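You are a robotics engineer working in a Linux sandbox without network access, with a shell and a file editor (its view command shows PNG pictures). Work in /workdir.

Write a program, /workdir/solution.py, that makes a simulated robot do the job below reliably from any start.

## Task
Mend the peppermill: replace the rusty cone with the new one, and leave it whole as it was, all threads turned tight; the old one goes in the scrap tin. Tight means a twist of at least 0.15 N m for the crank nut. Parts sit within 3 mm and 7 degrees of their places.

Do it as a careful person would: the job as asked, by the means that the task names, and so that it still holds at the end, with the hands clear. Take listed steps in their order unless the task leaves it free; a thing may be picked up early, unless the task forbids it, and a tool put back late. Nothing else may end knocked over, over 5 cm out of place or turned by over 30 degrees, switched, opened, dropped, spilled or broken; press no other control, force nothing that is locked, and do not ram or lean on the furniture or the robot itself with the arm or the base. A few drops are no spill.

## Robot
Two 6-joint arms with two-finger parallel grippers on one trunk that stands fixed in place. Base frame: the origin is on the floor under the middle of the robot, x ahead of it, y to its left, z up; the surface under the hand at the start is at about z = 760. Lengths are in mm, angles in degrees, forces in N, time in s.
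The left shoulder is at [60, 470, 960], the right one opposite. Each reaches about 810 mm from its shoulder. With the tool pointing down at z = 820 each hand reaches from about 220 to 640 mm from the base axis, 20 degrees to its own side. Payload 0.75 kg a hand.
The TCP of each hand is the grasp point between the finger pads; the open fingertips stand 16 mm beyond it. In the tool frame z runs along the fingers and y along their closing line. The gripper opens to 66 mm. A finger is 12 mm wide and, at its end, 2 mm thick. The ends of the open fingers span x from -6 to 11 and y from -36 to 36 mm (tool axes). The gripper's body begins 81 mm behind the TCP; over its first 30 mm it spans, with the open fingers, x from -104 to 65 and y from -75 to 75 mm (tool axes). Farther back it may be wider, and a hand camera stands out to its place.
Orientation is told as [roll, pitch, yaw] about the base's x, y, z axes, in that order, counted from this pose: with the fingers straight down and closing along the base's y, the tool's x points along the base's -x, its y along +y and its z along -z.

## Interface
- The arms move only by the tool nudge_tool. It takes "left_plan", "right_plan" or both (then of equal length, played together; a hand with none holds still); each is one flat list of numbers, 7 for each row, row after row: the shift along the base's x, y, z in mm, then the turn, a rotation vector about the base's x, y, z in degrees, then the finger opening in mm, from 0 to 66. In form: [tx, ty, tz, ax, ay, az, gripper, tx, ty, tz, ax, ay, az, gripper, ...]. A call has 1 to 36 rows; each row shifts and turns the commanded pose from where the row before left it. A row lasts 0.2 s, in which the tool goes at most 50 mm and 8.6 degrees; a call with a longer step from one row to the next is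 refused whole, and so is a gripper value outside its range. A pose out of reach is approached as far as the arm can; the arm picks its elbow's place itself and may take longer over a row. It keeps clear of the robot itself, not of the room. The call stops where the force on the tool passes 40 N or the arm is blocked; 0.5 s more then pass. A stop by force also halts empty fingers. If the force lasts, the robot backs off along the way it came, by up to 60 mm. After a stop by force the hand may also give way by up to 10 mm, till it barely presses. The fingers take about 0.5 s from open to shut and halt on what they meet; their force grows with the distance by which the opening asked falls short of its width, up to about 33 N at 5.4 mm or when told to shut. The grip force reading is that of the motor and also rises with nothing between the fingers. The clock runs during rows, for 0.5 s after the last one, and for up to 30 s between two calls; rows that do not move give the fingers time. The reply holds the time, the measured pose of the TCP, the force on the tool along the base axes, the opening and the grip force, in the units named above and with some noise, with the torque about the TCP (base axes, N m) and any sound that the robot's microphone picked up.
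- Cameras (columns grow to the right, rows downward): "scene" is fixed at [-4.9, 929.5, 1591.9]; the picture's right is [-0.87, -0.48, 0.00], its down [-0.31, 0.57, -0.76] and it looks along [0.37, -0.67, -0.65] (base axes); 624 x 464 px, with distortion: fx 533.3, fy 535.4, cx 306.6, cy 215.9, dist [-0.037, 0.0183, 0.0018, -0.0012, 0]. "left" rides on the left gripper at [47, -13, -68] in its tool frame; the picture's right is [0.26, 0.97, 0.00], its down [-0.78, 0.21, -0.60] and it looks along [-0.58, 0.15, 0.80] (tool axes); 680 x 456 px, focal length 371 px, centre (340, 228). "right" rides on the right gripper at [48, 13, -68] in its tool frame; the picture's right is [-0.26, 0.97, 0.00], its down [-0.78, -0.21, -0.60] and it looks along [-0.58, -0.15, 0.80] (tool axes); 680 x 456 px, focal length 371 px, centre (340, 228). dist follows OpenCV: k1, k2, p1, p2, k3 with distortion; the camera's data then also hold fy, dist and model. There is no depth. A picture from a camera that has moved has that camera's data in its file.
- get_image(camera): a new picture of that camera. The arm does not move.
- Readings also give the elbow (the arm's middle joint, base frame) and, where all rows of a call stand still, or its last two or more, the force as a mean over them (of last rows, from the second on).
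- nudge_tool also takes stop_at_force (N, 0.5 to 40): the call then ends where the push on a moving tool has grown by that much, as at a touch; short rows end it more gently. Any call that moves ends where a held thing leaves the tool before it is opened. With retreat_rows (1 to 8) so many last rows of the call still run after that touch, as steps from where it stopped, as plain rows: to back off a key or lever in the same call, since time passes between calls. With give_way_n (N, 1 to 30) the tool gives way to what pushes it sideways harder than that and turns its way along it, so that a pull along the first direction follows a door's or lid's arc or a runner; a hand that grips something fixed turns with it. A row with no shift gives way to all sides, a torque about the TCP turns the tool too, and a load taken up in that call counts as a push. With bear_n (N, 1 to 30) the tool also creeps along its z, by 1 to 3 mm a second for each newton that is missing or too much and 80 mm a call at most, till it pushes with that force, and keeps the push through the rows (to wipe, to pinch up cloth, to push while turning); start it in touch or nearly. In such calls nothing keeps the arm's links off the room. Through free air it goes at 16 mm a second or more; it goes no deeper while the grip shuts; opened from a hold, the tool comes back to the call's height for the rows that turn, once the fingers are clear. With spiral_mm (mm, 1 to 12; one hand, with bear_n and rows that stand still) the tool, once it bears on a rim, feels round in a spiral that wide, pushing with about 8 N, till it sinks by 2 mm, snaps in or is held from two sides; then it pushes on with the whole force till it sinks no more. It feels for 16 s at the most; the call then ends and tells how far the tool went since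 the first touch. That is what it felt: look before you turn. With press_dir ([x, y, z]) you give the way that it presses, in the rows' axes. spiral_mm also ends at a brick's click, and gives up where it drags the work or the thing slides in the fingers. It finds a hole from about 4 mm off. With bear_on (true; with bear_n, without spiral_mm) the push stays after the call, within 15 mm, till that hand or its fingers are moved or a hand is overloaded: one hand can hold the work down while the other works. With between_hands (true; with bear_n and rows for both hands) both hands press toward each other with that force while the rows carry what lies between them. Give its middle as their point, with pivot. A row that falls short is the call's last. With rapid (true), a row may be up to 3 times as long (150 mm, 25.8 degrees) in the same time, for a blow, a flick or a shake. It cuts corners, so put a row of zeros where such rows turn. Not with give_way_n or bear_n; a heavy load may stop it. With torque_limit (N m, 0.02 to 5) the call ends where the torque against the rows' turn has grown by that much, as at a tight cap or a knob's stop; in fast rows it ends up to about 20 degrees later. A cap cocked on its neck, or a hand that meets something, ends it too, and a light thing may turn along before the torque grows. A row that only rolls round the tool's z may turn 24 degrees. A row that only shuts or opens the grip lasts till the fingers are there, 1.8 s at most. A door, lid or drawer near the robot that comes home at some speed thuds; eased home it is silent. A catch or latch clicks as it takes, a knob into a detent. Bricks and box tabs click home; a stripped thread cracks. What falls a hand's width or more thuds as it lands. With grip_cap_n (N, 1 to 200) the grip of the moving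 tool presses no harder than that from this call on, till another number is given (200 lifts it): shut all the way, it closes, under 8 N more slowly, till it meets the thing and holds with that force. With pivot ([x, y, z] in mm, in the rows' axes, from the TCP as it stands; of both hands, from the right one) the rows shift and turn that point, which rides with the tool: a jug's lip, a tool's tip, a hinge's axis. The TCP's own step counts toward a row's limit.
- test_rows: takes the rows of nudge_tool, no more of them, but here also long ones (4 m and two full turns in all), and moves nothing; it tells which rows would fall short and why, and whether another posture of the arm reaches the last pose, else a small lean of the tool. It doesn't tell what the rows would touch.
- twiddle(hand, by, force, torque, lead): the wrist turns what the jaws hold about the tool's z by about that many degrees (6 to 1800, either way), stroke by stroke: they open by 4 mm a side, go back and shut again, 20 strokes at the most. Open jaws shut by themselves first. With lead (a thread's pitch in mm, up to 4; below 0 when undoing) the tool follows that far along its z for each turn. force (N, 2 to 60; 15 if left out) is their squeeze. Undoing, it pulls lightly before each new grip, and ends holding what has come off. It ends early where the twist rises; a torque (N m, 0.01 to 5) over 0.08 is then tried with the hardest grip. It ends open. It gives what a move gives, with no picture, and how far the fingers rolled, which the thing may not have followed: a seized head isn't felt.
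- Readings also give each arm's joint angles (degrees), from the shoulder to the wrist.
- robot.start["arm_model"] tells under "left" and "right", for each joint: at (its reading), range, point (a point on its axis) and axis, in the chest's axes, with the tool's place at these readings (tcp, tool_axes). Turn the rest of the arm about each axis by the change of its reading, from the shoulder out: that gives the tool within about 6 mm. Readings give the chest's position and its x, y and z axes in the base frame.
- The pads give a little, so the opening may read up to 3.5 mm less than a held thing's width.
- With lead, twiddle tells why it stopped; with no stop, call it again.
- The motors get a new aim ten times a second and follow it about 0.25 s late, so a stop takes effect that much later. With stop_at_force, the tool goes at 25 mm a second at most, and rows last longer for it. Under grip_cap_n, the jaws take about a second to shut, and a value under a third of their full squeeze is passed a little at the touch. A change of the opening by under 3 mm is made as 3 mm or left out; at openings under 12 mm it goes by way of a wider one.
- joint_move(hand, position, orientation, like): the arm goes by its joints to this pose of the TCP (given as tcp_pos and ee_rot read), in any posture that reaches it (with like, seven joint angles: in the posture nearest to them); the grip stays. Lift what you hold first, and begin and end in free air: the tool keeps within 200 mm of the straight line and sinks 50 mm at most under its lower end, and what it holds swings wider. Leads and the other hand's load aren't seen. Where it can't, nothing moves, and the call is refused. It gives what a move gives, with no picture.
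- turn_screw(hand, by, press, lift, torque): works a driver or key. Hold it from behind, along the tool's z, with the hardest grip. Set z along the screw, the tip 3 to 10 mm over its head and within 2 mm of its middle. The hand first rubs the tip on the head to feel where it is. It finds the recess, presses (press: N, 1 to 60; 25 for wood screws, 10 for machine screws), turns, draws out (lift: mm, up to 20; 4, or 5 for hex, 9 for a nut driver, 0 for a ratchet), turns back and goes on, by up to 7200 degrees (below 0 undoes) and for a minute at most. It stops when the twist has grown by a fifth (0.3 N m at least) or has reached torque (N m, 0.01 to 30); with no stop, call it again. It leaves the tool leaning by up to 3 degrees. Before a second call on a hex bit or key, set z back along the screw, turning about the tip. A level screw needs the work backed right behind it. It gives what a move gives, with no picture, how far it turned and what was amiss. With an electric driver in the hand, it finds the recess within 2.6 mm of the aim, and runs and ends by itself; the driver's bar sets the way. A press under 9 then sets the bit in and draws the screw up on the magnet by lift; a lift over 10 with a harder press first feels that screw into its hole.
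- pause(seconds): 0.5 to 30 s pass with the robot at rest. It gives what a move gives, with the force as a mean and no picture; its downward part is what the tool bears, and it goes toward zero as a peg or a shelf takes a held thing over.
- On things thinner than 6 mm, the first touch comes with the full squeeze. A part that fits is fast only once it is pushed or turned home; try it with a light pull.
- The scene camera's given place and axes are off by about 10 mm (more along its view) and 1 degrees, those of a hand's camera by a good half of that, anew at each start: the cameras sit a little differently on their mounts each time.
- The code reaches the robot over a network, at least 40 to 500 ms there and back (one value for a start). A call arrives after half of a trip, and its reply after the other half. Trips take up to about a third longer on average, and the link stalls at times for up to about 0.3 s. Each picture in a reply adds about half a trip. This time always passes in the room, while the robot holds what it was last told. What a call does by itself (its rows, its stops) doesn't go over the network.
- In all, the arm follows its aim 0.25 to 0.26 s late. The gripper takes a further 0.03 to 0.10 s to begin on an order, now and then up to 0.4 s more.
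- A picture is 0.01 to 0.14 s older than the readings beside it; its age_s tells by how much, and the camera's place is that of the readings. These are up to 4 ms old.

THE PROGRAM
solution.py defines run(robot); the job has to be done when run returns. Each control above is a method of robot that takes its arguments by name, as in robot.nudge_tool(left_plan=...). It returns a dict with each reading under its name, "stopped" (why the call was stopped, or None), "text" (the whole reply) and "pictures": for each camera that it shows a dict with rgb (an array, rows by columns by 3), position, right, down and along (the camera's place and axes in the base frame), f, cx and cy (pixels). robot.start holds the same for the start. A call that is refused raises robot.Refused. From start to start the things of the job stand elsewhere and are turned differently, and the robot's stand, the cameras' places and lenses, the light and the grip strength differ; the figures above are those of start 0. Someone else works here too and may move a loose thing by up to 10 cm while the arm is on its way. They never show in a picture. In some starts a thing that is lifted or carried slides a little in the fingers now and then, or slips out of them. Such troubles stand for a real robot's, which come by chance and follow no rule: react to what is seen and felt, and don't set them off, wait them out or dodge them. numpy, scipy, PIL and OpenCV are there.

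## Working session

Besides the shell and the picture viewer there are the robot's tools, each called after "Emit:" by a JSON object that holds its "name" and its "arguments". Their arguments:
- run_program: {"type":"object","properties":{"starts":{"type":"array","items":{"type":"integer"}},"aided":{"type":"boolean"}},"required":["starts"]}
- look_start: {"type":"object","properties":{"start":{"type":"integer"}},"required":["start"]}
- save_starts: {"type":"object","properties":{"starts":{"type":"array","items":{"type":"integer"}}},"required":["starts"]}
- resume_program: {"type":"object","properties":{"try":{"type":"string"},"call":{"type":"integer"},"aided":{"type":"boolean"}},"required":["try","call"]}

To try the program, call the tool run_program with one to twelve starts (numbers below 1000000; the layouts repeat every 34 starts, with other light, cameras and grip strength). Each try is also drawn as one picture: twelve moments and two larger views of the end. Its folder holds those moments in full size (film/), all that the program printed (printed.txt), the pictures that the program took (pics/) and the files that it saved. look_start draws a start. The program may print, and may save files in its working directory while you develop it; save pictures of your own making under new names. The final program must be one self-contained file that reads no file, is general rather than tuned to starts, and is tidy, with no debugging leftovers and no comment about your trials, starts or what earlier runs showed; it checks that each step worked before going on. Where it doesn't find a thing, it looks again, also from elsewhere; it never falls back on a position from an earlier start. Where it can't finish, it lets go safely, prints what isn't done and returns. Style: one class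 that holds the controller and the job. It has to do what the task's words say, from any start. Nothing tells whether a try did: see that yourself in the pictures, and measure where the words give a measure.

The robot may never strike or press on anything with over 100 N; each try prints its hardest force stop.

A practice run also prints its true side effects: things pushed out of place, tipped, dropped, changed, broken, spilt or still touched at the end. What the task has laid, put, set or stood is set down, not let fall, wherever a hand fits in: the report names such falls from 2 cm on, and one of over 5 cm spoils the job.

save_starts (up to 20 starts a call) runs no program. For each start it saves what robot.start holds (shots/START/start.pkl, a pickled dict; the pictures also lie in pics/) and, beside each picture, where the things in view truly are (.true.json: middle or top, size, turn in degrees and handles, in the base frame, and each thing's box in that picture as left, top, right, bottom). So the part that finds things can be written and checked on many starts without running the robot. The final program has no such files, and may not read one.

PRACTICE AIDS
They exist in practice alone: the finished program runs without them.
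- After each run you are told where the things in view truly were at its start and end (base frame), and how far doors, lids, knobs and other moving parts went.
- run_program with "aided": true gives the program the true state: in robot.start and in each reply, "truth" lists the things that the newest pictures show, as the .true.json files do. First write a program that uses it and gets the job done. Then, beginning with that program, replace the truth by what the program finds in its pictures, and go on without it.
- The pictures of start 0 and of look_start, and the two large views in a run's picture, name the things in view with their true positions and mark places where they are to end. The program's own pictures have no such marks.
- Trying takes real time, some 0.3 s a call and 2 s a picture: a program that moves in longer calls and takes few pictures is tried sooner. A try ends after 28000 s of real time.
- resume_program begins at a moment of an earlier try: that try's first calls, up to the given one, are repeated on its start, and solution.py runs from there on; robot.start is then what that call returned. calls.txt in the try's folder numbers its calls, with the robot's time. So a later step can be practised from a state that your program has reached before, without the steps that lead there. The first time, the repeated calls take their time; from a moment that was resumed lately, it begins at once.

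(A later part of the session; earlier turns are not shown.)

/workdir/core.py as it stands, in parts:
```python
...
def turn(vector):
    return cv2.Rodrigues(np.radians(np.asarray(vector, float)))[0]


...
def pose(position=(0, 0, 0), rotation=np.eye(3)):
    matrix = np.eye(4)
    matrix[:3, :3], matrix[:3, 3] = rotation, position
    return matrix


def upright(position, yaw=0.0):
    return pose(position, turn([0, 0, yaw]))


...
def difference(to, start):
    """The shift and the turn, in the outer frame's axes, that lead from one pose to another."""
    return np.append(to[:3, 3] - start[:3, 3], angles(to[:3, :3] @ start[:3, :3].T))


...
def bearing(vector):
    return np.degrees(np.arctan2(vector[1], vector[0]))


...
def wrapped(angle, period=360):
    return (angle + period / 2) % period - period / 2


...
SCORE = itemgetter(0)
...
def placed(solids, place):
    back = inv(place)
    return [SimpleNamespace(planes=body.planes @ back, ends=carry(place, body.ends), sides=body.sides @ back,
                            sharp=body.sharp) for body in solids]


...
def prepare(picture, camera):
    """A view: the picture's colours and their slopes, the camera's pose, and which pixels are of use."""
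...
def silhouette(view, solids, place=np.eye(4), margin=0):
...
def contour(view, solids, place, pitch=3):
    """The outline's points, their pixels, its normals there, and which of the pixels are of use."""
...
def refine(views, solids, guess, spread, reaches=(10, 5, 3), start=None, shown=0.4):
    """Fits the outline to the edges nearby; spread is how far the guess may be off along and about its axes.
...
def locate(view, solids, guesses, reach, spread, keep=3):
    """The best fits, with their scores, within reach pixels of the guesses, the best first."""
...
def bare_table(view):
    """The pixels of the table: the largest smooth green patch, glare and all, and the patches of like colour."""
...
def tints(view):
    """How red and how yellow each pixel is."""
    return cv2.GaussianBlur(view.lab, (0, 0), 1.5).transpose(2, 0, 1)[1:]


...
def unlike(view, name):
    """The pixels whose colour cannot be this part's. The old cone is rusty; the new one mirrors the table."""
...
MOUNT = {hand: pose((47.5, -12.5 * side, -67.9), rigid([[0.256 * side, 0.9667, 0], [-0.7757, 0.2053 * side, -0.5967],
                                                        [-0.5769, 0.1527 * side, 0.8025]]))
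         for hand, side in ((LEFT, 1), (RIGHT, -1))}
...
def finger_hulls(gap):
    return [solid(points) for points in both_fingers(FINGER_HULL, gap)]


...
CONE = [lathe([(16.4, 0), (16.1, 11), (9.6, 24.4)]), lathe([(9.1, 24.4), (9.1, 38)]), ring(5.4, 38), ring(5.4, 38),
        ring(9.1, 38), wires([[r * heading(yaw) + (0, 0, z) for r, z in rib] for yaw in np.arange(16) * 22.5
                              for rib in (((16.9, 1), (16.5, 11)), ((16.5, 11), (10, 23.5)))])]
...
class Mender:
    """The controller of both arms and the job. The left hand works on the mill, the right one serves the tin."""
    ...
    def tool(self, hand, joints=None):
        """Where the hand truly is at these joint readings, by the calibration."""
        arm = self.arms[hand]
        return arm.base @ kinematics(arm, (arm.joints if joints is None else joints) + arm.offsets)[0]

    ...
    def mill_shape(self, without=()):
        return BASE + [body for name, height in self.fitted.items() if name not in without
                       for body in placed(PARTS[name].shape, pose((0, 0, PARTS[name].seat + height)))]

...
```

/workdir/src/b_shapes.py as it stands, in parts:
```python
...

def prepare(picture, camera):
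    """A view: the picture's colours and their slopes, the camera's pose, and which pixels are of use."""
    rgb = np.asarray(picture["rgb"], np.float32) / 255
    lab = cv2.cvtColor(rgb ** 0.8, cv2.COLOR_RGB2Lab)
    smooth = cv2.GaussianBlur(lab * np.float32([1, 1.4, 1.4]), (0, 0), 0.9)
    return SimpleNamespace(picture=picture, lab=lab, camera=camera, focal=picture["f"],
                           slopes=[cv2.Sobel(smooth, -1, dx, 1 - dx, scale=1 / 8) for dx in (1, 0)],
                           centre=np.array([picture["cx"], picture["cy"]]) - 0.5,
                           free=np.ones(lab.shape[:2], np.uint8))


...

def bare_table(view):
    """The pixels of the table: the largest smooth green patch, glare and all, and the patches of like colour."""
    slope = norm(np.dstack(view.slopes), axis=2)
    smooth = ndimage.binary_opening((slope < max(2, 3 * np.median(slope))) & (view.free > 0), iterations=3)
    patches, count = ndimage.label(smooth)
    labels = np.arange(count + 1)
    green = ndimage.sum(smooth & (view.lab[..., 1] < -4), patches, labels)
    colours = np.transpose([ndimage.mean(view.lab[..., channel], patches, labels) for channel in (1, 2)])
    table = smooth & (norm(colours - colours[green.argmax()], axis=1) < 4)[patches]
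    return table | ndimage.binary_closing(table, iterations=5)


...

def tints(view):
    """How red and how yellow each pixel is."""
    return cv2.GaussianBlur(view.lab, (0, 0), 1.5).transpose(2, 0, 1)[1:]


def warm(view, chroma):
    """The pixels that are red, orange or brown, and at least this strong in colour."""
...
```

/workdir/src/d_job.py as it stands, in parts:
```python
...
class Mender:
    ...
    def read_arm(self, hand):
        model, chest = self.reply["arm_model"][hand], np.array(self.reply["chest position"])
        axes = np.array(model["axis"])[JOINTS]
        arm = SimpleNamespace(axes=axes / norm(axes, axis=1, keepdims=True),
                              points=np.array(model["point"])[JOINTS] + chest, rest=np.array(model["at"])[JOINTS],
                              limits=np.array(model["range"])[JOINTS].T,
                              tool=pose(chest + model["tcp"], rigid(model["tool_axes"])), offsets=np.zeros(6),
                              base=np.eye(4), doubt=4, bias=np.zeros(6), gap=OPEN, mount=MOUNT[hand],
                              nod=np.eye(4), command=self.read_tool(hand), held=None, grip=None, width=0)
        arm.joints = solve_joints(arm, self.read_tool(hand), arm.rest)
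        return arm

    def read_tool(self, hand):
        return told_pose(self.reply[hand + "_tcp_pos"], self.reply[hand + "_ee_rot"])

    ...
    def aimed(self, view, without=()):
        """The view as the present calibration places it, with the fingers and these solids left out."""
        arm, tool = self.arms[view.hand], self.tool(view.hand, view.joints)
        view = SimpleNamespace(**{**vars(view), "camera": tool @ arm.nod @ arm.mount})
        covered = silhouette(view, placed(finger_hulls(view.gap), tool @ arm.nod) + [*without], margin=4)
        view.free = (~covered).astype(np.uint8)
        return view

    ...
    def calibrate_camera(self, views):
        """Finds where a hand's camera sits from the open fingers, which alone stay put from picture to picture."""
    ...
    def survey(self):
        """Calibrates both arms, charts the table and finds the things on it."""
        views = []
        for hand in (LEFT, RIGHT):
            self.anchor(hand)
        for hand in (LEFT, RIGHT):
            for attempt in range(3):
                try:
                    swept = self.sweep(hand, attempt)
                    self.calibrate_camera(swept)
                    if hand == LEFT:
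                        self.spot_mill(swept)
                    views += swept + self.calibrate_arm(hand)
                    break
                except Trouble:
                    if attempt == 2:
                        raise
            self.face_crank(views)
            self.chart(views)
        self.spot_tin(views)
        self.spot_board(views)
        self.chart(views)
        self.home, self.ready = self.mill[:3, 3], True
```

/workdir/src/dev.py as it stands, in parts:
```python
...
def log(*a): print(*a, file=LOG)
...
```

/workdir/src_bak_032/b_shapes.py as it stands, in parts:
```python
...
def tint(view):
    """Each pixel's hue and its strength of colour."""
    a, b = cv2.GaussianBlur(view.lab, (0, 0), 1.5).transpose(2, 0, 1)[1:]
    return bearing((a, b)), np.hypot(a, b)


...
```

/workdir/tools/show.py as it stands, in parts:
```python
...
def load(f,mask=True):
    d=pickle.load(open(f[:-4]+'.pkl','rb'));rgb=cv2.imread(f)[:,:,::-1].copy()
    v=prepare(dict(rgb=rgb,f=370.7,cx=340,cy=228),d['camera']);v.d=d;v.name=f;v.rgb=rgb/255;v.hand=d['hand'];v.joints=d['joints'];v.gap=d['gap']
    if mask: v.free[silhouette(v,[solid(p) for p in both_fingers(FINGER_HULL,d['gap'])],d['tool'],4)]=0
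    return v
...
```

```bash
cd /workdir && cat > tools/tint.py <<'E'
# collects close views of both cones (upright or not) with the logged pose, from the dev runs
import sys, glob, re, pickle; sys.path.insert(0, '.')
from core import *
out = []
for f in sorted(glob.glob('runs/0[3-7]*/log.txt')):
    d = f[:-7]
    if int(d[5:8]) < 35: continue
    vs = sorted(int(x.split('/v')[-1][:-4]) for x in glob.glob(d + 'v*.pkl'))
    for l in open(f):
        m = re.match(r'#(\d+) examine (new cone|old cone) (\S+) \[(.*)\] yaw (\S+) tilt (\S+)', l)
        if not m: continue
        n, name, score, p, tilt = int(m[1]), m[2], float(m[3]), np.array(m[4].split(), float), float(m[6])
        if score < 0.25 and not (d.endswith('216/') and score > 0.08): continue
        ns = [v for v in vs if v <= n][-2:]
        views = []
        for k in ns:
            P = pickle.load(open(d + 'v%03d.pkl' % k, 'rb'))
            v = prepare(dict(rgb=cv2.imread(d + 'v%03d.png' % k)[:, :, ::-1], f=370.7, cx=340, cy=228), P['camera'])
            v.free = (~silhouette(v, placed(finger_hulls(P['gap']), P['camera'] @ inv(P['mount'])), margin=4)).astype(np.uint8)
            v.file = d + 'v%03d.png' % k
            views.append(v)
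        if tilt < 8: place = upright(p)
        else:
            s, place = max((refine(views, CONE, pose(p, turn([0, 0, y]) @ turn([tilt, 0, 0])), (1, 1, 1, 8, 8, 8)) for y in range(0, 360, 20)), key=SCORE)
        for v in views:
            inside = silhouette(v, CONE, place) & (v.free > 0)
            if inside.sum() < 300: continue
            t = bare_table(v); rgb = np.asarray(v.picture['rgb'])
            out.append(dict(file=v.file, name=name, score=score, tilt=tilt, place=place, camera=v.camera, inside=np.packbits(inside), free=np.packbits(v.free > 0), table=np.median(rgb[t], 0), tlab=np.median(v.lab[t], 0)))
pickle.dump(out, open('/tmp/tint.pkl', 'wb')); print(len(out))
E
cat src/[a-e]_*.py > core.py; time python3 tools/tint.py
```

```text
950
real	2m16.335s
user	2m13.800s
sys	0m3.553s
```

```bash
cd /workdir && cat > tools/tint2.py <<'E'
import sys, pickle; sys.path.insert(0, '.')
from core import *
np.set_printoptions(suppress=True, precision=2, linewidth=200)
D = pickle.load(open('/tmp/tint.pkl', 'rb'))
un = lambda b: np.unpackbits(b).reshape(456, 680) > 0
for d in D:
    d['rgb'] = cv2.imread(d['file'])[:, :, ::-1]; d['in'] = un(d['inside']); d['fr'] = un(d['free'])
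    fing = ndimage.binary_erosion(~d['fr'], iterations=10); d['fing'] = np.mean(d['rgb'][fing], 0)
    v = prepare(dict(rgb=d['rgb'], f=370.7, cx=340, cy=228), d['camera'])
    d['old'] = 1 - unlike(v, d['name'])[d['in']].mean(); d['other'] = 1 - unlike(v, 'old cone' if d['name'] == 'new cone' else 'new cone')[d['in']].mean()
    r, y = tints(v); d['red'] = np.percentile(r[d['in']], (10, 50, 90)); d['yel'] = np.percentile(y[d['in']], (10, 50, 90))
if __name__ == '__main__':
    T = np.array([d['tlab'] for d in D]); print('table lab pct', np.percentile(T, (0, 2, 50, 98, 100), axis=0).T)
    for name in ('new cone', 'old cone'):
        X = sorted((d for d in D if d['name'] == name), key=lambda d: d['old']); seen = set()
        print(name, len(X), 'own share pct', np.percentile([d['old'] for d in X], (0, 2, 10, 50)), 'other', np.percentile([d['other'] for d in X], (50, 90, 98, 100)))
        for d in X:
            k = d['file'].split('/')[1]
            if k in seen or len(seen) > 9: continue
            seen.add(k); print('  ', d['file'][5:-4], '%.2f t%d own %.2f' % (d['score'], d['tilt'], d['old']), 'red', d['red'].round(), 'yel', d['yel'].round(), 'table', d['table'], d['tlab'].round(), 'fing', d['fing'].round())
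E
python3 tools/tint2.py
```

```text
table lab pct [[ 46.1   49.33  58.34  71.17  77.69]
 [-16.44 -13.41 -10.92  -6.19  -4.56]
 [  0.69   2.09   7.77  12.14  14.  ]]
new cone 552 own share pct [0.   0.06 0.79 1.  ] other [0.   0.21 0.94 1.  ]
   054_start114/v449 0.26 t1 own 0.00 red [19. 25. 29.] yel [25. 36. 43.] table [ 94. 116.  92.] [ 54. -11.  10.] fing [46. 38. 26.]
   073_start216/v099 0.09 t32 own 0.24 red [ 4. 10. 14.] yel [14. 20. 30.] table [103. 109.  81.] [53. -6. 14.] fing [44. 34. 22.]
   040_start42/v493 0.45 t105 own 0.77 red [ 1.  3. 15.] yel [ 6. 12. 23.] table [ 89. 112.  90.] [ 53. -12.   9.] fing [54. 47. 37.]
   041_start42/v451 0.44 t104 own 0.78 red [ 1.  3. 15.] yel [ 5. 11. 22.] table [100. 123. 100.] [ 57. -12.   9.] fing [59. 52. 41.]
   053_start112/v428 0.36 t109 own 0.94 red [-3.  1.  7.] yel [ 9. 15. 20.] table [ 97. 124. 102.] [ 57. -12.   8.] fing [49. 45. 35.]
   038_start4/v050 0.39 t104 own 0.97 red [-4.  1.  5.] yel [ 3.  6. 12.] table [136. 160. 140.] [ 69. -11.   6.] fing [58. 52. 40.]
   043_start106/v055 0.37 t103 own 0.97 red [-4.  1.  5.] yel [ 5.  8. 15.] table [131. 153. 128.] [ 67. -10.   9.] fing [57. 48. 35.]
   054_start106/v055 0.33 t102 own 0.97 red [-4.  1.  5.] yel [ 5.  8. 15.] table [131. 153. 128.] [ 67. -10.   9.] fing [57. 48. 35.]
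   040_start35/v363 0.34 t2 own 0.98 red [ 4. 11. 13.] yel [12. 33. 40.] table [116. 133. 108.] [61. -9. 10.] fing [46. 39. 29.]
   039_start35/v346 0.35 t2 own 0.98 red [ 4. 11. 13.] yel [12. 34. 40.] table [129. 143. 119.] [65. -8. 10.] fing [48. 41. 30.]
old cone 398 own share pct [0.47 0.9  0.93 0.98] other [0.05 0.1  0.38 0.93]
   054_start105/v988 0.32 t102 own 0.47 red [ 1.  7. 21.] yel [ 5. 14. 33.] table [100. 127. 117.] [ 59. -10.   2.] fing [49. 45. 38.]
   043_start104/v387 0.30 t1 own 0.89 red [ 4. 19. 21.] yel [10. 29. 33.] table [ 92. 118. 104.] [ 55. -11.   4.] fing [40. 37. 30.]
   047_start154/v335 0.40 t0 own 0.90 red [ 8. 17. 20.] yel [16. 31. 36.] table [118. 150. 133.] [ 66. -12.   5.] fing [49. 46. 34.]
   044_start121/v344 0.33 t1 own 0.90 red [ 6. 21. 23.] yel [12. 32. 35.] table [ 99. 132. 117.] [ 60. -13.   4.] fing [46. 40. 31.]
   038_start31/v344 0.35 t1 own 0.90 red [ 7. 23. 26.] yel [18. 39. 43.] table [106. 131. 101.] [ 60. -13.  12.] fing [52. 43. 27.]
   047_start156/v333 0.39 t1 own 0.90 red [ 8. 19. 22.] yel [13. 30. 35.] table [117. 134. 119.] [61. -8.  6.] fing [35. 29. 21.]
   043_start107/v412 0.32 t1 own 0.91 red [ 6. 21. 24.] yel [13. 34. 38.] table [ 93. 118.  98.] [ 55. -12.   7.] fing [41. 39. 31.]
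   047_start138/v382 0.34 t1 own 0.91 red [ 6. 18. 20.] yel [12. 29. 33.] table [ 86. 118. 104.] [ 55. -13.   3.] fing [37. 36. 29.]
   037_start24/v325 0.31 t1 own 0.91 red [ 6. 24. 26.] yel [13. 35. 40.] table [105. 127. 106.] [ 58. -10.   8.] fing [51. 41. 29.]
   047_start172/v368 0.30 t1 own 0.91 red [ 7. 22. 25.] yel [13. 34. 37.] table [ 96. 119.  97.] [ 55. -11.   8.] fing [41. 35. 25.]
```

```bash
cd /workdir && cat > tools/tint3.py <<'E'
import sys, pickle, glob, os; sys.path.insert(0, '.')
from core import *
np.set_printoptions(suppress=True, precision=2, linewidth=200)
def load(f):
    P = pickle.load(open(f[:-4] + '.pkl', 'rb'))
    v = prepare(dict(rgb=cv2.imread(f)[:, :, ::-1], f=370.7, cx=340, cy=228), P['camera'])
    v.free = (~silhouette(v, placed(finger_hulls(P['gap']), P['camera'] @ inv(P['mount'])), margin=4)).astype(np.uint8); v.hand = P['hand']
    return v
def largest(view):
    slope = norm(np.dstack(view.slopes), axis=2)
    smooth = ndimage.binary_opening((slope < max(2, 3 * np.median(slope))) & (view.free > 0), iterations=3)
    patches = ndimage.label(smooth)[0]
    return patches == np.bincount(patches[patches > 0]).argmax()
out = {}
for d in sorted(glob.glob('runs/0[3-7]*/')):
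    if int(d[5:8]) < 35 or not os.path.exists(d + 'v005.png'): continue
    s = d.split('start')[1][:-1]
    if s in out: continue
    fs = sorted(glob.glob(d + 'v0[0-9][0-9].png'))
    hands = [pickle.load(open(f[:-4] + '.pkl', 'rb'))['hand'] for f in fs]
    if 'right' not in hands: continue
    k = hands.index('right'); out[s] = {}
    for hand, ff in (('left', fs[:4]), ('right', fs[k:k + 3])):
        vs = [load(f) for f in ff]
        ms = [largest(v) for v in vs]
        agree = [(m & bare_table(v)).sum() / m.sum() for m, v in zip(ms, vs)]
        out[s][hand] = np.median(np.vstack([v.picture['rgb'][m] for v, m in zip(vs, ms)]), 0), min(agree), min(m.mean() for m in ms)
pickle.dump(out, open('/tmp/gains.pkl', 'wb'))
for hand in ('left', 'right'):
    C = np.array([o[hand][0] for o in out.values()]); print(hand, len(C), 'median', np.median(C, 0), 'R/G', np.percentile(C[:, 0] / C[:, 1], (0, 5, 50, 95, 100)), 'B/G', np.percentile(C[:, 2] / C[:, 1], (0, 5, 50, 95, 100)))
    print('  largest patch is table: min agree', sorted((round(o[hand][1], 2), s) for s, o in out.items())[:5], 'min area', min(o[hand][2] for o in out.values()))
print(out['216'], out['221'])
E
time python3 tools/tint3.py
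```

```text
left 65 median [105. 129. 110.] R/G [0.73 0.76 0.82 0.87 0.98] B/G [0.75 0.81 0.85 0.91 0.93]
  largest patch is table: min agree [(np.float64(1.0), '10'), (np.float64(1.0), '100'), (np.float64(1.0), '101'), (np.float64(1.0), '102'), (np.float64(1.0), '103')] min area 0.15087074303405573
right 65 median [106. 130. 107.] R/G [0.73 0.75 0.81 0.85 0.88] B/G [0.76 0.79 0.83 0.89 0.91]
  largest patch is table: min agree [(np.float64(1.0), '10'), (np.float64(1.0), '100'), (np.float64(1.0), '101'), (np.float64(1.0), '102'), (np.float64(1.0), '103')] min area 0.22336171310629516
{'left': (array([ 99., 101.,  76.]), np.float64(1.0), np.float64(0.3582688338493292)), 'right': (array([107., 130., 106.]), np.float64(1.0), np.float64(0.33767737358101135))} {'left': (array([120., 141., 123.]), np.float64(1.0), np.float64(0.3444111197110423)), 'right': (array([122., 147., 122.]), np.float64(1.0), np.float64(0.4170859133126935))}
real	0m43.556s
user	0m43.383s
sys	0m0.676s
```

```bash
cd /workdir && head -14 src/b_shapes.py && python3 - <<'E'
s=open('src/b_shapes.py').read()
def rep(s, old, new):
    assert s.count(old)==1, old
    return s.replace(old,new)
s=rep(s,'''def prepare(picture, camera):
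    """A view: the picture's colours and their slopes, the camera's pose, and which pixels are of use."""
    rgb = np.asarray(picture["rgb"], np.float32) / 255
    lab = cv2.cvtColor(rgb ** 0.8, cv2.COLOR_RGB2Lab)
''','''def lab_colours(picture, gains=1):
    rgb = np.asarray(picture["rgb"], np.float32) / 255 * np.float32(gains)
    return cv2.cvtColor(np.minimum(rgb, 1) ** 0.8, cv2.COLOR_RGB2Lab)


def prepare(picture, camera):
    """A view: the picture's colours and their slopes, the camera's pose, and which pixels are of use."""
    lab = lab_colours(picture)
''')
s=rep(s,'''def bare_table(view):
    """The pixels of the table: the largest smooth green patch, glare and all, and the patches of like colour."""
    slope = norm(np.dstack(view.slopes), axis=2)
    smooth = ndimage.binary_opening((slope < max(2, 3 * np.median(slope))) & (view.free > 0), iterations=3)
    patches, count = ndimage.label(smooth)
    labels = np.arange(count + 1)
    green = ndimage.sum(smooth & (view.lab[..., 1] < -4), patches, labels)
    colours = np.transpose([ndimage.mean(view.lab[..., channel], patches, labels) for channel in (1, 2)])
    table = smooth & (norm(colours - colours[green.argmax()], axis=1) < 4)[patches]
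''','''def smooth_patches(view):
    """Numbers the patches of a view that have no edge in them; the rest is zero."""
    slope = norm(np.dstack(view.slopes), axis=2)
    smooth = (slope < max(2, 3 * np.median(slope))) & (view.free > 0)
    return ndimage.label(ndimage.binary_opening(smooth, iterations=3))[0]


def white_balance(views):
    """The gains of red, green and blue that take out a camera's cast, from views whose largest patch is the table."""
    table = [np.asarray(view.picture["rgb"])[patches == np.bincount(patches[patches > 0]).argmax()]
             for view, patches in zip(views, map(smooth_patches, views))]
    gains = TABLE_GREEN / np.median(np.vstack(table), axis=0)
    return gains / gains.mean()


def tints(view):
    """How red and how yellow each pixel is, once the camera's cast is taken out."""
    return cv2.GaussianBlur(lab_colours(view.picture, view.gains), (0, 0), 1.5).transpose(2, 0, 1)[1:]


def bare_table(view):
    """The pixels of the table: the largest smooth green patch, glare and all, and the patches of like colour."""
    patches, (red, yellow) = smooth_patches(view), tints(view)
    smooth, labels = patches > 0, np.arange(patches.max() + 1)
    green = ndimage.sum(smooth & (red < -4), patches, labels)
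    colours = np.transpose([ndimage.mean(tint, patches, labels) for tint in (red, yellow)])
    table = smooth & (norm(colours - colours[green.argmax()], axis=1) < 4)[patches]
''')
s=rep(s,'''def tints(view):
    """How red and how yellow each pixel is."""
    return cv2.GaussianBlur(view.lab, (0, 0), 1.5).transpose(2, 0, 1)[1:]


''','')
open('src/b_shapes.py','w').write(s)
s=open('src/d_job.py').read()
s=rep(s,'''                              nod=np.eye(4), command=self.read_tool(hand), held=None, grip=None, width=0)''',
'''                              nod=np.eye(4), gains=1, command=self.read_tool(hand), held=None, grip=None, width=0)''')
s=rep(s,'''"camera": tool @ arm.nod @ arm.mount})''','''"camera": tool @ arm.nod @ arm.mount, "gains": arm.gains})''')
s=rep(s,'''                    self.calibrate_camera(swept)
''','''                    self.calibrate_camera(swept)
                    self.arms[hand].gains = white_balance([self.aimed(view) for view in swept])
''')
open('src/d_job.py','w').write(s)
E
grep -n "NEAREST\|^FIELD\|^SCORE" src/*.py | head; sed -n 1,22p src/a_geometry.py
```

```text
# A thing is modelled as a list of convex solids, whose outline is fitted to the edges in a picture.

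SCORE = itemgetter(0)
NEAREST = 15


def solid(points):
    hull = ConvexHull(points)
    first, second = np.repeat(np.arange(len(hull.simplices)), 3), hull.neighbors.ravel()
    ends = hull.simplices[:, [[1, 2], [0, 2], [0, 1]]].reshape(-1, 2)
    bend = np.sum(hull.equations[first, :3] * hull.equations[second, :3], axis=1)
    keep = (first < second) & (bend < 0.9999)
    return SimpleNamespace(planes=np.unique(hull.equations.round(5), axis=0), ends=hull.points[ends[keep]],
                           sides=hull.equations[np.stack([first, second], 1)[keep]], sharp=bend[keep] < 0.8)
src/b_shapes.py:3:SCORE = itemgetter(0)
src/b_shapes.py:4:NEAREST = 15
src/b_shapes.py:120:        ends = ends[(ends[..., 2] > NEAREST).any(1)]
src/b_shapes.py:123:            ends += way * np.maximum(NEAREST - ends[..., 2:], 0) / (np.abs(way[..., 2:]) + 1e-9)
src/c_models.py:10:FIELD = np.array([0.86, 0.56])
"""Mends the peppermill: takes it apart, swaps the rusty cone for the new one, and rebuilds it."""

from itertools import islice, product
from operator import itemgetter
from types import SimpleNamespace

import cv2
import numpy as np
from numpy.linalg import inv, norm
from scipy import ndimage
from scipy.optimize import least_squares
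from scipy.spatial import ConvexHull
from scipy.spatial.transform import Rotation


# Poses are 4 x 4 matrices; lengths are in mm and angles in degrees.

DOWN = np.diag([-1.0, 1.0, -1.0])
JOINTS = [0, 1, 3, 4, 5, 6]


def turn(vector):
```

```bash
cd /workdir && python3 - <<'E'
s=open('src/b_shapes.py').read()
s=s.replace('NEAREST = 15\n','NEAREST = 15\nTABLE_GREEN = np.array([106, 130, 108])\n',1)
open('src/b_shapes.py','w').write(s)
E
cat src/[a-e]_*.py > core.py; cat > tools/tint4.py <<'E'
import sys, pickle; sys.path.insert(0, '.')
from core import *
np.set_printoptions(suppress=True, precision=2, linewidth=200)
D = pickle.load(open('/tmp/tint.pkl', 'rb')); G = pickle.load(open('/tmp/gains.pkl', 'rb'))
un = lambda b: np.unpackbits(b).reshape(456, 680) > 0
X = []
for d in D:
    s = d['file'].split('start')[1].split('/')[0]
    if s not in G or '054_start114' in d['file']: continue
    hand = pickle.load(open(d['file'][:-4] + '.pkl', 'rb'))['hand']
    v = prepare(dict(rgb=cv2.imread(d['file'])[:, :, ::-1], f=370.7, cx=340, cy=228), d['camera']); v.free = un(d['free']).astype(np.uint8); inside = un(d['inside'])
    g = TABLE_GREEN / G[s][hand][0]; r = []; t = []
    for v.gains in (1, g / g.mean()):
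        r += [1 - unlike(v, n)[inside].mean() for n in (d['name'], 'old cone' if d['name'] == 'new cone' else 'new cone')]; t.append(bare_table(v))
    X.append((d['name'], d['file'][5:-4], *r, (t[0] ^ t[1]).mean()))
for name in ('new cone', 'old cone'):
    A = np.array([x[2:] for x in X if x[0] == name]); F = [x[1] for x in X if x[0] == name]
    print(name, len(A))
    print('  raw: own', np.percentile(A[:, 0], (0, 1, 5, 50)), 'as other', np.percentile(A[:, 1], (50, 95, 99, 100)))
    print('  bal: own', np.percentile(A[:, 2], (0, 1, 5, 50)), 'as other', np.percentile(A[:, 3], (50, 95, 99, 100)))
    print('  worst own', [(F[k], round(A[k, 2], 2)) for k in np.argsort(A[:, 2])[:5]])
    print('  216', [round(A[k, 2], 2) for k in range(len(F)) if 'start216' in F[k]], 'table mask change', np.percentile(A[:, 4], (50, 95, 100)))
E
time python3 tools/tint4.py
```

```text
new cone 522
  raw: own [0.24 0.33 0.79 1.  ] as other [0.   0.21 0.72 0.8 ]
  bal: own [0.78 0.78 0.8  1.  ] as other [0.   0.2  0.22 0.22]
  worst own [('040_start42/v507', np.float64(0.78)), ('040_start42/v493', np.float64(0.78)), ('040_start42/v577', np.float64(0.78)), ('040_start42/v568', np.float64(0.78)), ('040_start42/v526', np.float64(0.78))]
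  216 [np.float64(1.0), np.float64(1.0), np.float64(1.0), np.float64(1.0), np.float64(1.0), np.float64(1.0), np.float64(1.0), np.float64(1.0)] table mask change [0.   0.   0.31]
old cone 394
  raw: own [0.47 0.87 0.92 0.98] as other [0.05 0.13 0.45 0.93]
  bal: own [0.56 0.87 0.92 0.98] as other [0.04 0.11 0.22 0.44]
  worst own [('054_start105/v988', np.float64(0.56)), ('054_start105/v629', np.float64(0.57)), ('054_start105/v798', np.float64(0.65)), ('054_start105/v863', np.float64(0.86)), ('054_start105/v1064', np.float64(0.87))]
  216 [] table mask change [0.   0.   0.09]
real	2m36.045s
user	2m41.727s
sys	0m4.887s
```

```bash
cd /workdir && python3 - <<'E'
import glob, cv2, numpy as np, pickle
fs = sorted(glob.glob('runs/073_start221/v*.png'))[:36]
ims=[]
for f in fs:
    P=pickle.load(open(f[:-4]+'.pkl','rb'))
    im=cv2.resize(cv2.imread(f),(226,152),interpolation=cv2.INTER_AREA); cv2.putText(im,f[-7:-4]+P['hand'][0],(3,16),0,.5,(255,255,255),2); ims.append(im)
    if P['mill'] is not None: print(f[-7:-4], P['hand'][0], P['mill'][:3,3].round(), end='; ')
while len(ims)%6: ims.append(0*ims[0])
cv2.imwrite('v/m.png',np.vstack([np.hstack(ims[k:k+6]) for k in range(0,len(ims),6)]))
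E
```

```text
013 l [398. 102. 760.]; 015 l [376.  74. 759.]; 017 l [376.  74. 759.]; 019 l [375.  75. 760.]; 021 l [376.  74. 758.]; 024 r [376.  74. 759.]; 026 r [376.  74. 759.]; 028 r [376.  74. 759.]; 030 r [376.  74. 759.]; 032 r [376.  74. 759.]; 034 r [376.  74. 759.]; 036 r [376.  74. 759.]; 038 r [376.  74. 759.]; 040 r [376.  74. 759.]; 042 r [376.  74. 759.]; 044 r [376.  74. 759.]; 046 r [376.  74. 759.]; 048 r [376.  74. 759.]; 050 r [376.  74. 759.]; 052 r [376.  74. 759.]; 054 r [376.  74. 759.]; 056 r [376.  74. 759.]; 058 r [376.  74. 759.]; 060 r [376.  74. 759.]; 062 r [376.  74. 759.]; 064 r [376.  74. 759.]; 066 r [376.  74. 759.]; 068 r [376.  74. 759.]; 070 r [376.  74. 759.]; 075 l [376.  74. 759.]; 077 l [376.  74. 759.]; 079 l [376.  74. 759.]; 
```

View /workdir/v/m.png

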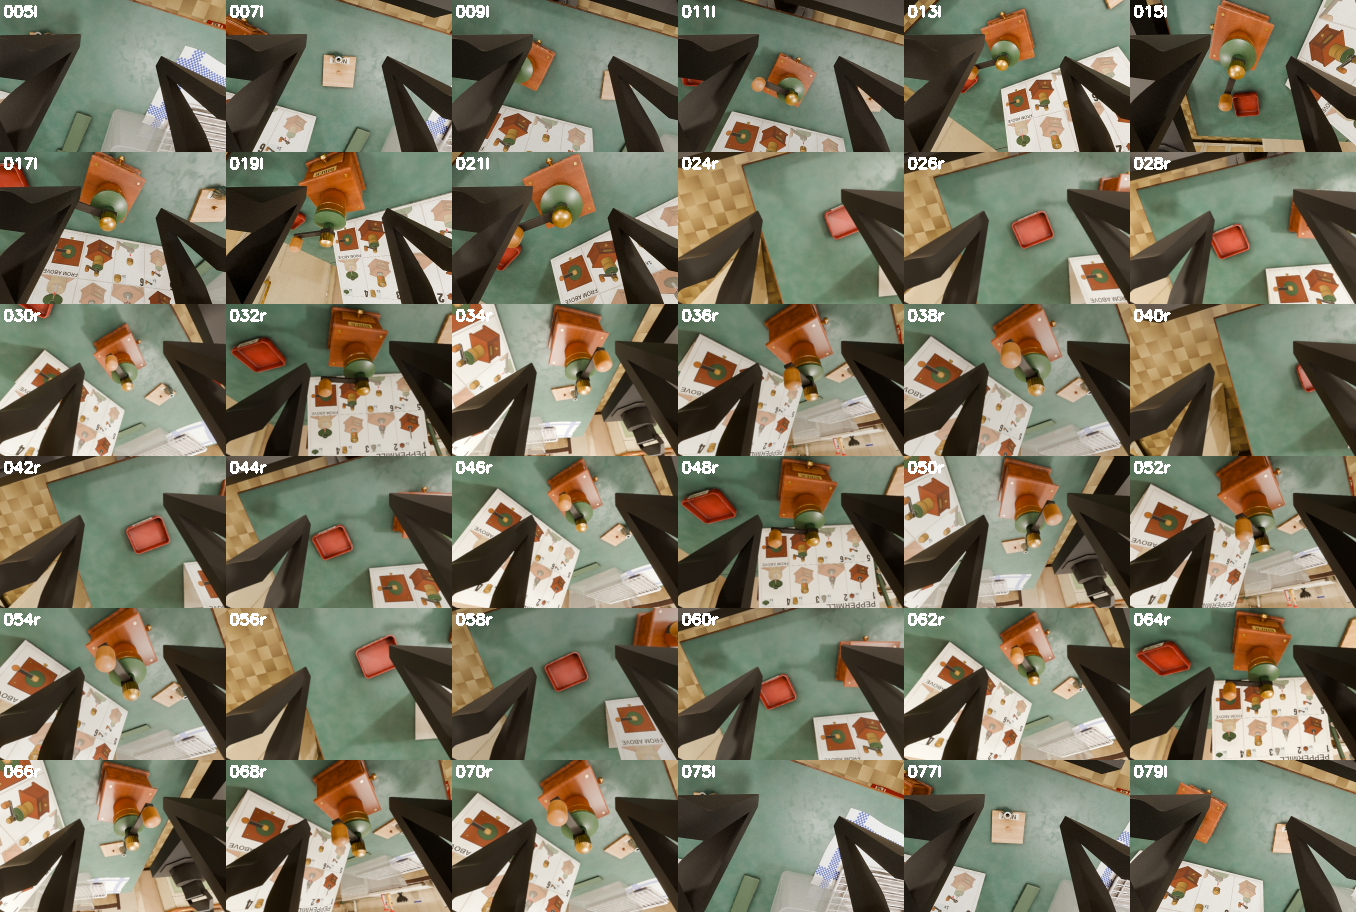

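```bash
cd /workdir; ls runs/073_start221/state*; cat > tools/cal.py <<'E'
import sys, pickle, glob; sys.path.insert(0, '.')
from core import *
np.set_printoptions(suppress=True, precision=2, linewidth=200)
d = 'runs/073_start221/'
def load(m, n):
    P = pickle.load(open(d + 'v%03d.pkl' % n, 'rb'))
    v = prepare(dict(rgb=cv2.imread(d + 'v%03d.png' % n)[:, :, ::-1], f=370.7, cx=340, cy=228), np.eye(4)); v.hand, v.joints, v.gap = P['hand'], P['joints'], P['gap']; v.P = P
    return m.aimed(v)
def fresh(n):
    m = Mender.__new__(Mender); m.__dict__.update(pickle.load(open(d + 'state_%d.pkl' % n, 'rb'))[0])
    for a in m.arms.values(): a.gains = 1
    return m
if __name__ == '__main__':
    for n in (70, int(sys.argv[1])):
        m = fresh(n); A = m.arms['right']; print(n, 'mill', m.mill[:3, 3], bearing(m.mill[:, 0]), 'offs', A.offsets, 'base', difference(A.base, np.eye(4)), 'mount', difference(A.mount, MOUNT['right']), 'left offs', m.arms['left'].offsets)
    m = fresh(70); A = m.arms['right']; shape = m.mill_shape(without=['crank']); ims = []
    A.offsets, A.base, A.nod = np.zeros(6), np.eye(4), np.eye(4)
    for n in (30, 32, 34, 36, 38):
        v = load(m, n)
        score, place = locate(v, shape, [m.mill @ upright((0, 0, z)) for z in (-12, 0, 12)], 80, (15, 15, 10, 4, 4, 5), 2)[0]
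        print(n, '%.2f' % score, difference(place, m.mill), 'offs in run', difference(v.P['tool'], m.tool('right', v.joints)))
        im = cv2.imread(d + 'v%03d.png' % n)
        for pl, c in ((m.mill, (255, 0, 0)), (place, (0, 255, 255))):
            for p in contour(v, shape, pl)[1]: cv2.circle(im, tuple(p.round().astype(int).tolist()), 1, c, -1)
        ims.append(im[:340, 170:620])
    cv2.imwrite('v/m.png', np.vstack([np.hstack(ims[:3]), np.hstack(ims[3:] + [0 * ims[0]])]))
E
python3 tools/cal.py $(ls runs/073_start221/state* | sed 's/.*state_//;s/.pkl//' | sort -n | tail -1)
```

```text
runs/073_start221/state_108.pkl
runs/073_start221/state_120.pkl
runs/073_start221/state_70.pkl
70 mill [375.63  74.16 758.66] -104.43415345764839 offs [-0.   -0.12 -0.02  3.47  1.35 -2.  ] base [ 4.06 -9.79 -0.26  0.    0.   -1.63] mount [ 0.83 -6.44 -5.26  0.03 -0.23  0.58] left offs [-0.   -0.05 -0.    3.72 -0.12 -0.69]
120 mill [375.76  74.09 758.45] -104.43505180742576 offs [-0.   -0.34  0.63  3.45  0.9  -1.91] base [  3.95 -10.16   0.54   0.     0.    -1.58] mount [ 0.88 -6.42 -5.23  0.04 -0.28  0.6 ] left offs [ 0.    0.   -0.01  3.72 -0.15 -0.66]
30 0.41 [29.42 11.65  1.58 -0.73 -3.09 -0.9 ] offs in run [0. 0. 0. 0. 0. 0.]
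32 0.43 [22.62 18.93 11.44  0.66 -3.68 -0.7 ] offs in run [-11.88 -19.18  -2.45   0.04   3.26   0.32]
34 0.41 [23.02 11.3  -6.87 -1.47 -2.85 -1.32] offs in run [-10.56 -19.84   2.62   1.88   2.34   0.69]
36 0.36 [17.02 19.39  4.83 -0.14 -2.6   1.05] offs in run [ -7.31 -17.59  -1.05   0.25   2.84  -0.55]
38 0.34 [22.51 15.29  1.85 -0.6  -3.08 -0.31] offs in run [ -8.42 -17.28  -0.15   0.52   3.33   0.85]
```

View /workdir/v/m.png

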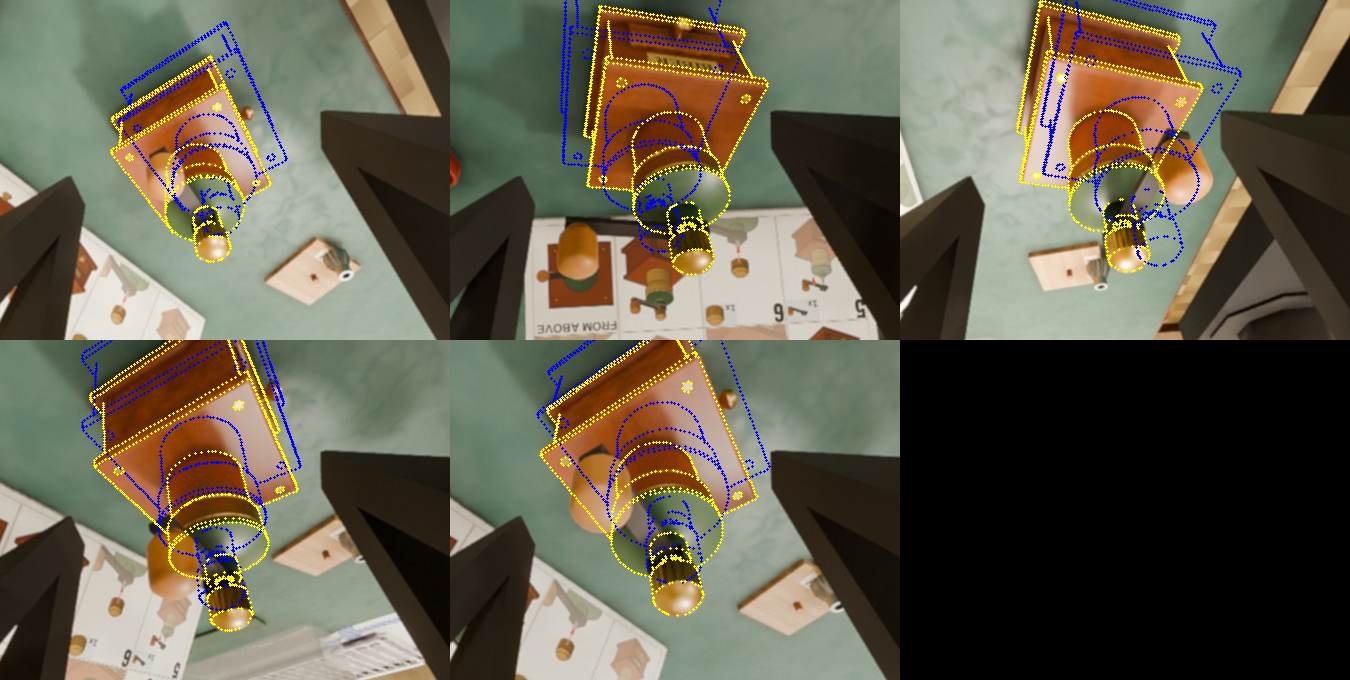

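```bash
cd /workdir && cat > tools/sharp.py <<'E'
import sys, pickle, glob, re; sys.path.insert(0, '.')
from core import *
np.set_printoptions(suppress=True, precision=2, linewidth=200)
def measure(rgb):
    # width of the strong edges: ratio of the steepest slopes before and after a further blur
    L = lab_colours(dict(rgb=rgb))[..., 0]; out = []
    for s in (0.9, 2.5):
        g = cv2.GaussianBlur(L, (0, 0), s); out.append(np.hypot(cv2.Sobel(g, -1, 1, 0, scale=1 / 8), cv2.Sobel(g, -1, 0, 1, scale=1 / 8)))
    ridge = (out[1] > 3) & (out[1] >= cv2.dilate(out[1], np.ones((3, 3))) * 0.97)
    ratio = np.percentile((out[0] / np.maximum(out[1], 1e-3))[ridge], 30)
    flat = out[1] < 0.3
    return ratio, np.median(L), np.median(np.abs(L - cv2.GaussianBlur(L, (0, 0), 2))[flat])
R = {}
for d in sorted(glob.glob('runs/0[3-7]*/')):
    s = int(d.split('start')[1][:-1])
    if s in R or int(d[5:8]) < 34: continue
    fs = {h: sorted(glob.glob(d + 'pics/0[0-5]*_%s.png' % h))[1:4] for h in ('left', 'right')}
    if min(map(len, fs.values())) < 3: continue
    R[s] = {h: np.mean([measure(cv2.imread(f)[:, :, ::-1]) for f in fs[h]], 0) for h in fs}; R[s]['dir'] = d
pickle.dump(R, open('/tmp/sharp.pkl', 'wb'))
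for h in ('left', 'right'):
    A = np.array([r[h] for r in R.values()]); print(h, len(A), np.percentile(A, (0, 3, 10, 50, 90, 100), axis=0).T)
    print('  softest', [(s, R[s][h].round(2).tolist()) for s in sorted(R, key=lambda s: R[s][h][0])[:7]])
for s in sorted(R, key=lambda s: R[s]['left'][0])[:22]:
    for f in glob.glob('runs/0[3-7]*_start%d/log.txt' % s)[-1:]:
        T = open(f).read(); o = []
        for k in ('mill ', 'shaft nut', 'examine nut', 'examine new cone', 'examine lid', 'examine hopper', 'examine crank', 'grip nut', 'grip new cone', 'grip lid'):
            x = [float(v) for v in re.findall(k + r' (\d\.\d\d)', T)]; o.append('%.2f' % np.median(x) if x else ' -  ')
        print(s, '%.2f' % R[s]['left'][0], *o)
E
time python3 tools/sharp.py
```

```text
left 132 [[ 1.86  1.88  1.96  2.13  2.26  2.34]
 [45.14 48.14 49.96 54.43 60.42 67.57]
 [ 0.19  0.2   0.22  0.38  0.56  0.65]]
  softest [(182, [1.8600000143051147, 54.619998931884766, 0.3499999940395355]), (206, [1.8700000047683716, 53.61000061035156, 0.20999999344348907]), (138, [1.8700000047683716, 55.439998626708984, 0.33000001311302185]), (19, [1.8700000047683716, 66.19000244140625, 0.36000001430511475]), (197, [1.8799999952316284, 57.880001068115234, 0.3799999952316284]), (32, [1.8899999856948853, 53.189998626708984, 0.6000000238418579]), (209, [1.8899999856948853, 52.65999984741211, 0.4399999976158142])]
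right 132 [[ 1.82  1.83  1.89  2.09  2.26  2.37]
 [47.52 48.51 50.62 55.87 61.25 67.6 ]
 [ 0.17  0.19  0.21  0.33  0.56  0.63]]
  softest [(113, [1.8200000524520874, 55.310001373291016, 0.4699999988079071]), (140, [1.8200000524520874, 55.02000045776367, 0.49000000953674316]), (156, [1.8200000524520874, 50.099998474121094, 0.4300000071525574]), (214, [1.8300000429153442, 56.900001525878906, 0.27000001072883606]), (61, [1.8300000429153442, 58.150001525878906, 0.25999999046325684]), (181, [1.850000023841858, 57.599998474121094, 0.38999998569488525]), (221, [1.850000023841858, 62.189998626708984, 0.1899999976158142])]
138 1.87 0.60 0.47 0.48 0.30 0.44 0.47 0.38 0.58 0.36 0.58
19 1.87 0.63 0.47 0.61 0.22 0.57 0.60 0.48 0.58 0.39 0.58
32 1.89 0.51 0.45  -   0.23 0.51 0.47 0.21 0.64 0.39 0.55
210 1.90 0.64 0.52  -   0.37  -    -    -    -   0.33  -  
114 1.90 0.59 0.44 0.59 0.29 0.47 0.50 0.44 0.60 0.37 0.61
28 1.91 0.50 0.55  -   0.16  -    -    -   0.68 0.43 0.57
66 1.95 0.58 0.49 0.61 0.27 0.30 0.60 0.49 0.63 0.41 0.48
216 1.96 0.48  -    -   0.09  -    -    -    -    -    -  
29 1.97 0.60 0.43  -   0.24  -   0.31  -   0.51 0.42 0.61
63 1.97 0.61 0.49 0.63 0.29 0.58 0.52 0.39 0.60 0.39 0.57
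108 1.97 0.64 0.54 0.58 0.39 0.61 0.59 0.53 0.64 0.36 0.59
174 1.99 0.64 0.47 0.65 0.29 0.49 0.41 0.48 0.59 0.40 0.59
real	0m27.392s
user	0m25.949s
sys	0m2.355s
```

```bash
cd /workdir && python3 - <<'E'
import glob, re, numpy as np
np.set_printoptions(suppress=True, precision=2, linewidth=200)
import collections
T=collections.defaultdict(list); Fa=collections.defaultdict(list)
for f in sorted(glob.glob('runs/0[45][3479]*/log.txt')+glob.glob('runs/053*/log.txt')+glob.glob('runs/0[67]*/log.txt')):
    L=[l for l in open(f) if re.match(r'#\d+ (examine|hover|closed|TROUBLE)',l)]
    group=[]
    for l in L:
        m=re.match(r'#(\d+) examine (.*?) (\d\.\d\d) \[(.*)\]',l)
        if m: group.append((m[2],float(m[3]),np.array(m[4].split(),float),m[1])); continue
        m=re.match(r'#\d+ hover (.*?) (\d\.\d\d) \[(.*)\]',l)
        if m:
            last=(m[1],np.array(m[3].split(),float),group); group=[]
        m=re.match(r'#\d+ closed (.*?) 0',l)
        if m and 'last' in dir() and last and last[0]==m[1]:
            g=[x for x in last[2] if x[0]==m[1] and np.linalg.norm(x[2]-last[1])<8]
            if g: T[m[1]].append((max(x[1] for x in g),f[5:-8]))
            last=None
for k,v in T.items(): print(k,len(v),sorted(v)[:5])
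E
grep -h "not found\|do not agree" runs/04[56]*/printed.txt runs/06[123]*/printed.txt runs/072*/printed.txt | sort | uniq -c
cat > tools/cal2.py <<'E'
import sys, pickle, glob, os; sys.path.insert(0, '.')
from core import *
np.set_printoptions(suppress=True, precision=2, linewidth=200)
seen = {}
for d in sorted(glob.glob('runs/0[4-7]*/')):
    s = d.split('start')[1][:-1]
    if s in seen or not os.path.exists(d + 'v038.pkl') or not os.path.exists(d + 'state_38.pkl'): continue
    m = Mender.__new__(Mender); m.__dict__.update(pickle.load(open(d + 'state_38.pkl', 'rb'))[0]); out = []
    for a in m.arms.values(): a.gains = 1
    shape = m.mill_shape(without=['crank']); false = []
    for n in (30, 32, 34, 36, 38):
        P = pickle.load(open(d + 'v%03d.pkl' % n, 'rb'))
        v = prepare(dict(rgb=cv2.imread(d + 'v%03d.png' % n)[:, :, ::-1], f=370.7, cx=340, cy=228), np.eye(4)); v.hand, v.joints, v.gap = P['hand'], P['joints'], P['gap']; v = m.aimed(v)
        out.append(refine([v], shape, m.mill, (15, 15, 10, 4, 4, 5), (6, 3, 3))[0])
        if n in (32, 38):
            sc, pl = locate(v, shape, [m.mill @ upright((0, 0, 0), 35)], 80, (15, 15, 10, 4, 4, 5), 1)[0]
            if abs(wrapped(bearing((inv(m.mill) @ pl)[:, 0]), 90)) > 5: false.append(sc)
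    seen[s] = np.sort(out), false
print(len(seen), 'second lowest of five:', np.sort([x[0][1] for x in seen.values()])[:10], 'wrong fits, highest:', np.sort(sum((x[1] for x in seen.values()), []))[-8:])
E
time python3 tools/cal2.py
```

```text
old cone 54 [(0.3, '043_start104'), (0.3, '044_start111'), (0.3, '047_start172'), (0.32, '043_start107'), (0.32, '054_start101')]
new cone 92 [(0.25, '054_start100'), (0.26, '044_start114'), (0.26, '047_start174'), (0.26, '054_start101'), (0.26, '054_start114')]
hopper 57 [(0.31, '054_start105'), (0.4, '044_start111'), (0.41, '047_start174'), (0.41, '053_start112'), (0.41, '053_start112')]
lid 47 [(0.44, '044_start111'), (0.44, '047_start138'), (0.44, '053_start123'), (0.44, '053_start123'), (0.46, '044_start117')]
crank 54 [(0.38, '044_start114'), (0.39, '044_start112'), (0.39, '047_start138'), (0.4, '053_start137'), (0.4, '053_start137')]
nut 48 [(0.42, '053_start123'), (0.42, '053_start123'), (0.48, '044_start114'), (0.48, '047_start138'), (0.51, '044_start110')]
     21 Setback: the new cone was not found.
      1 Setback: the pictures of the mill do not agree.
40 second lowest of five: [0.36 0.36 0.37 0.37 0.37 0.38 0.39 0.39 0.39 0.4 ] wrong fits, highest: [0.25 0.25 0.25 0.25 0.25 0.26 0.26 0.26]
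real	0m39.858s
user	1m7.054s
sys	0m1.362s
```

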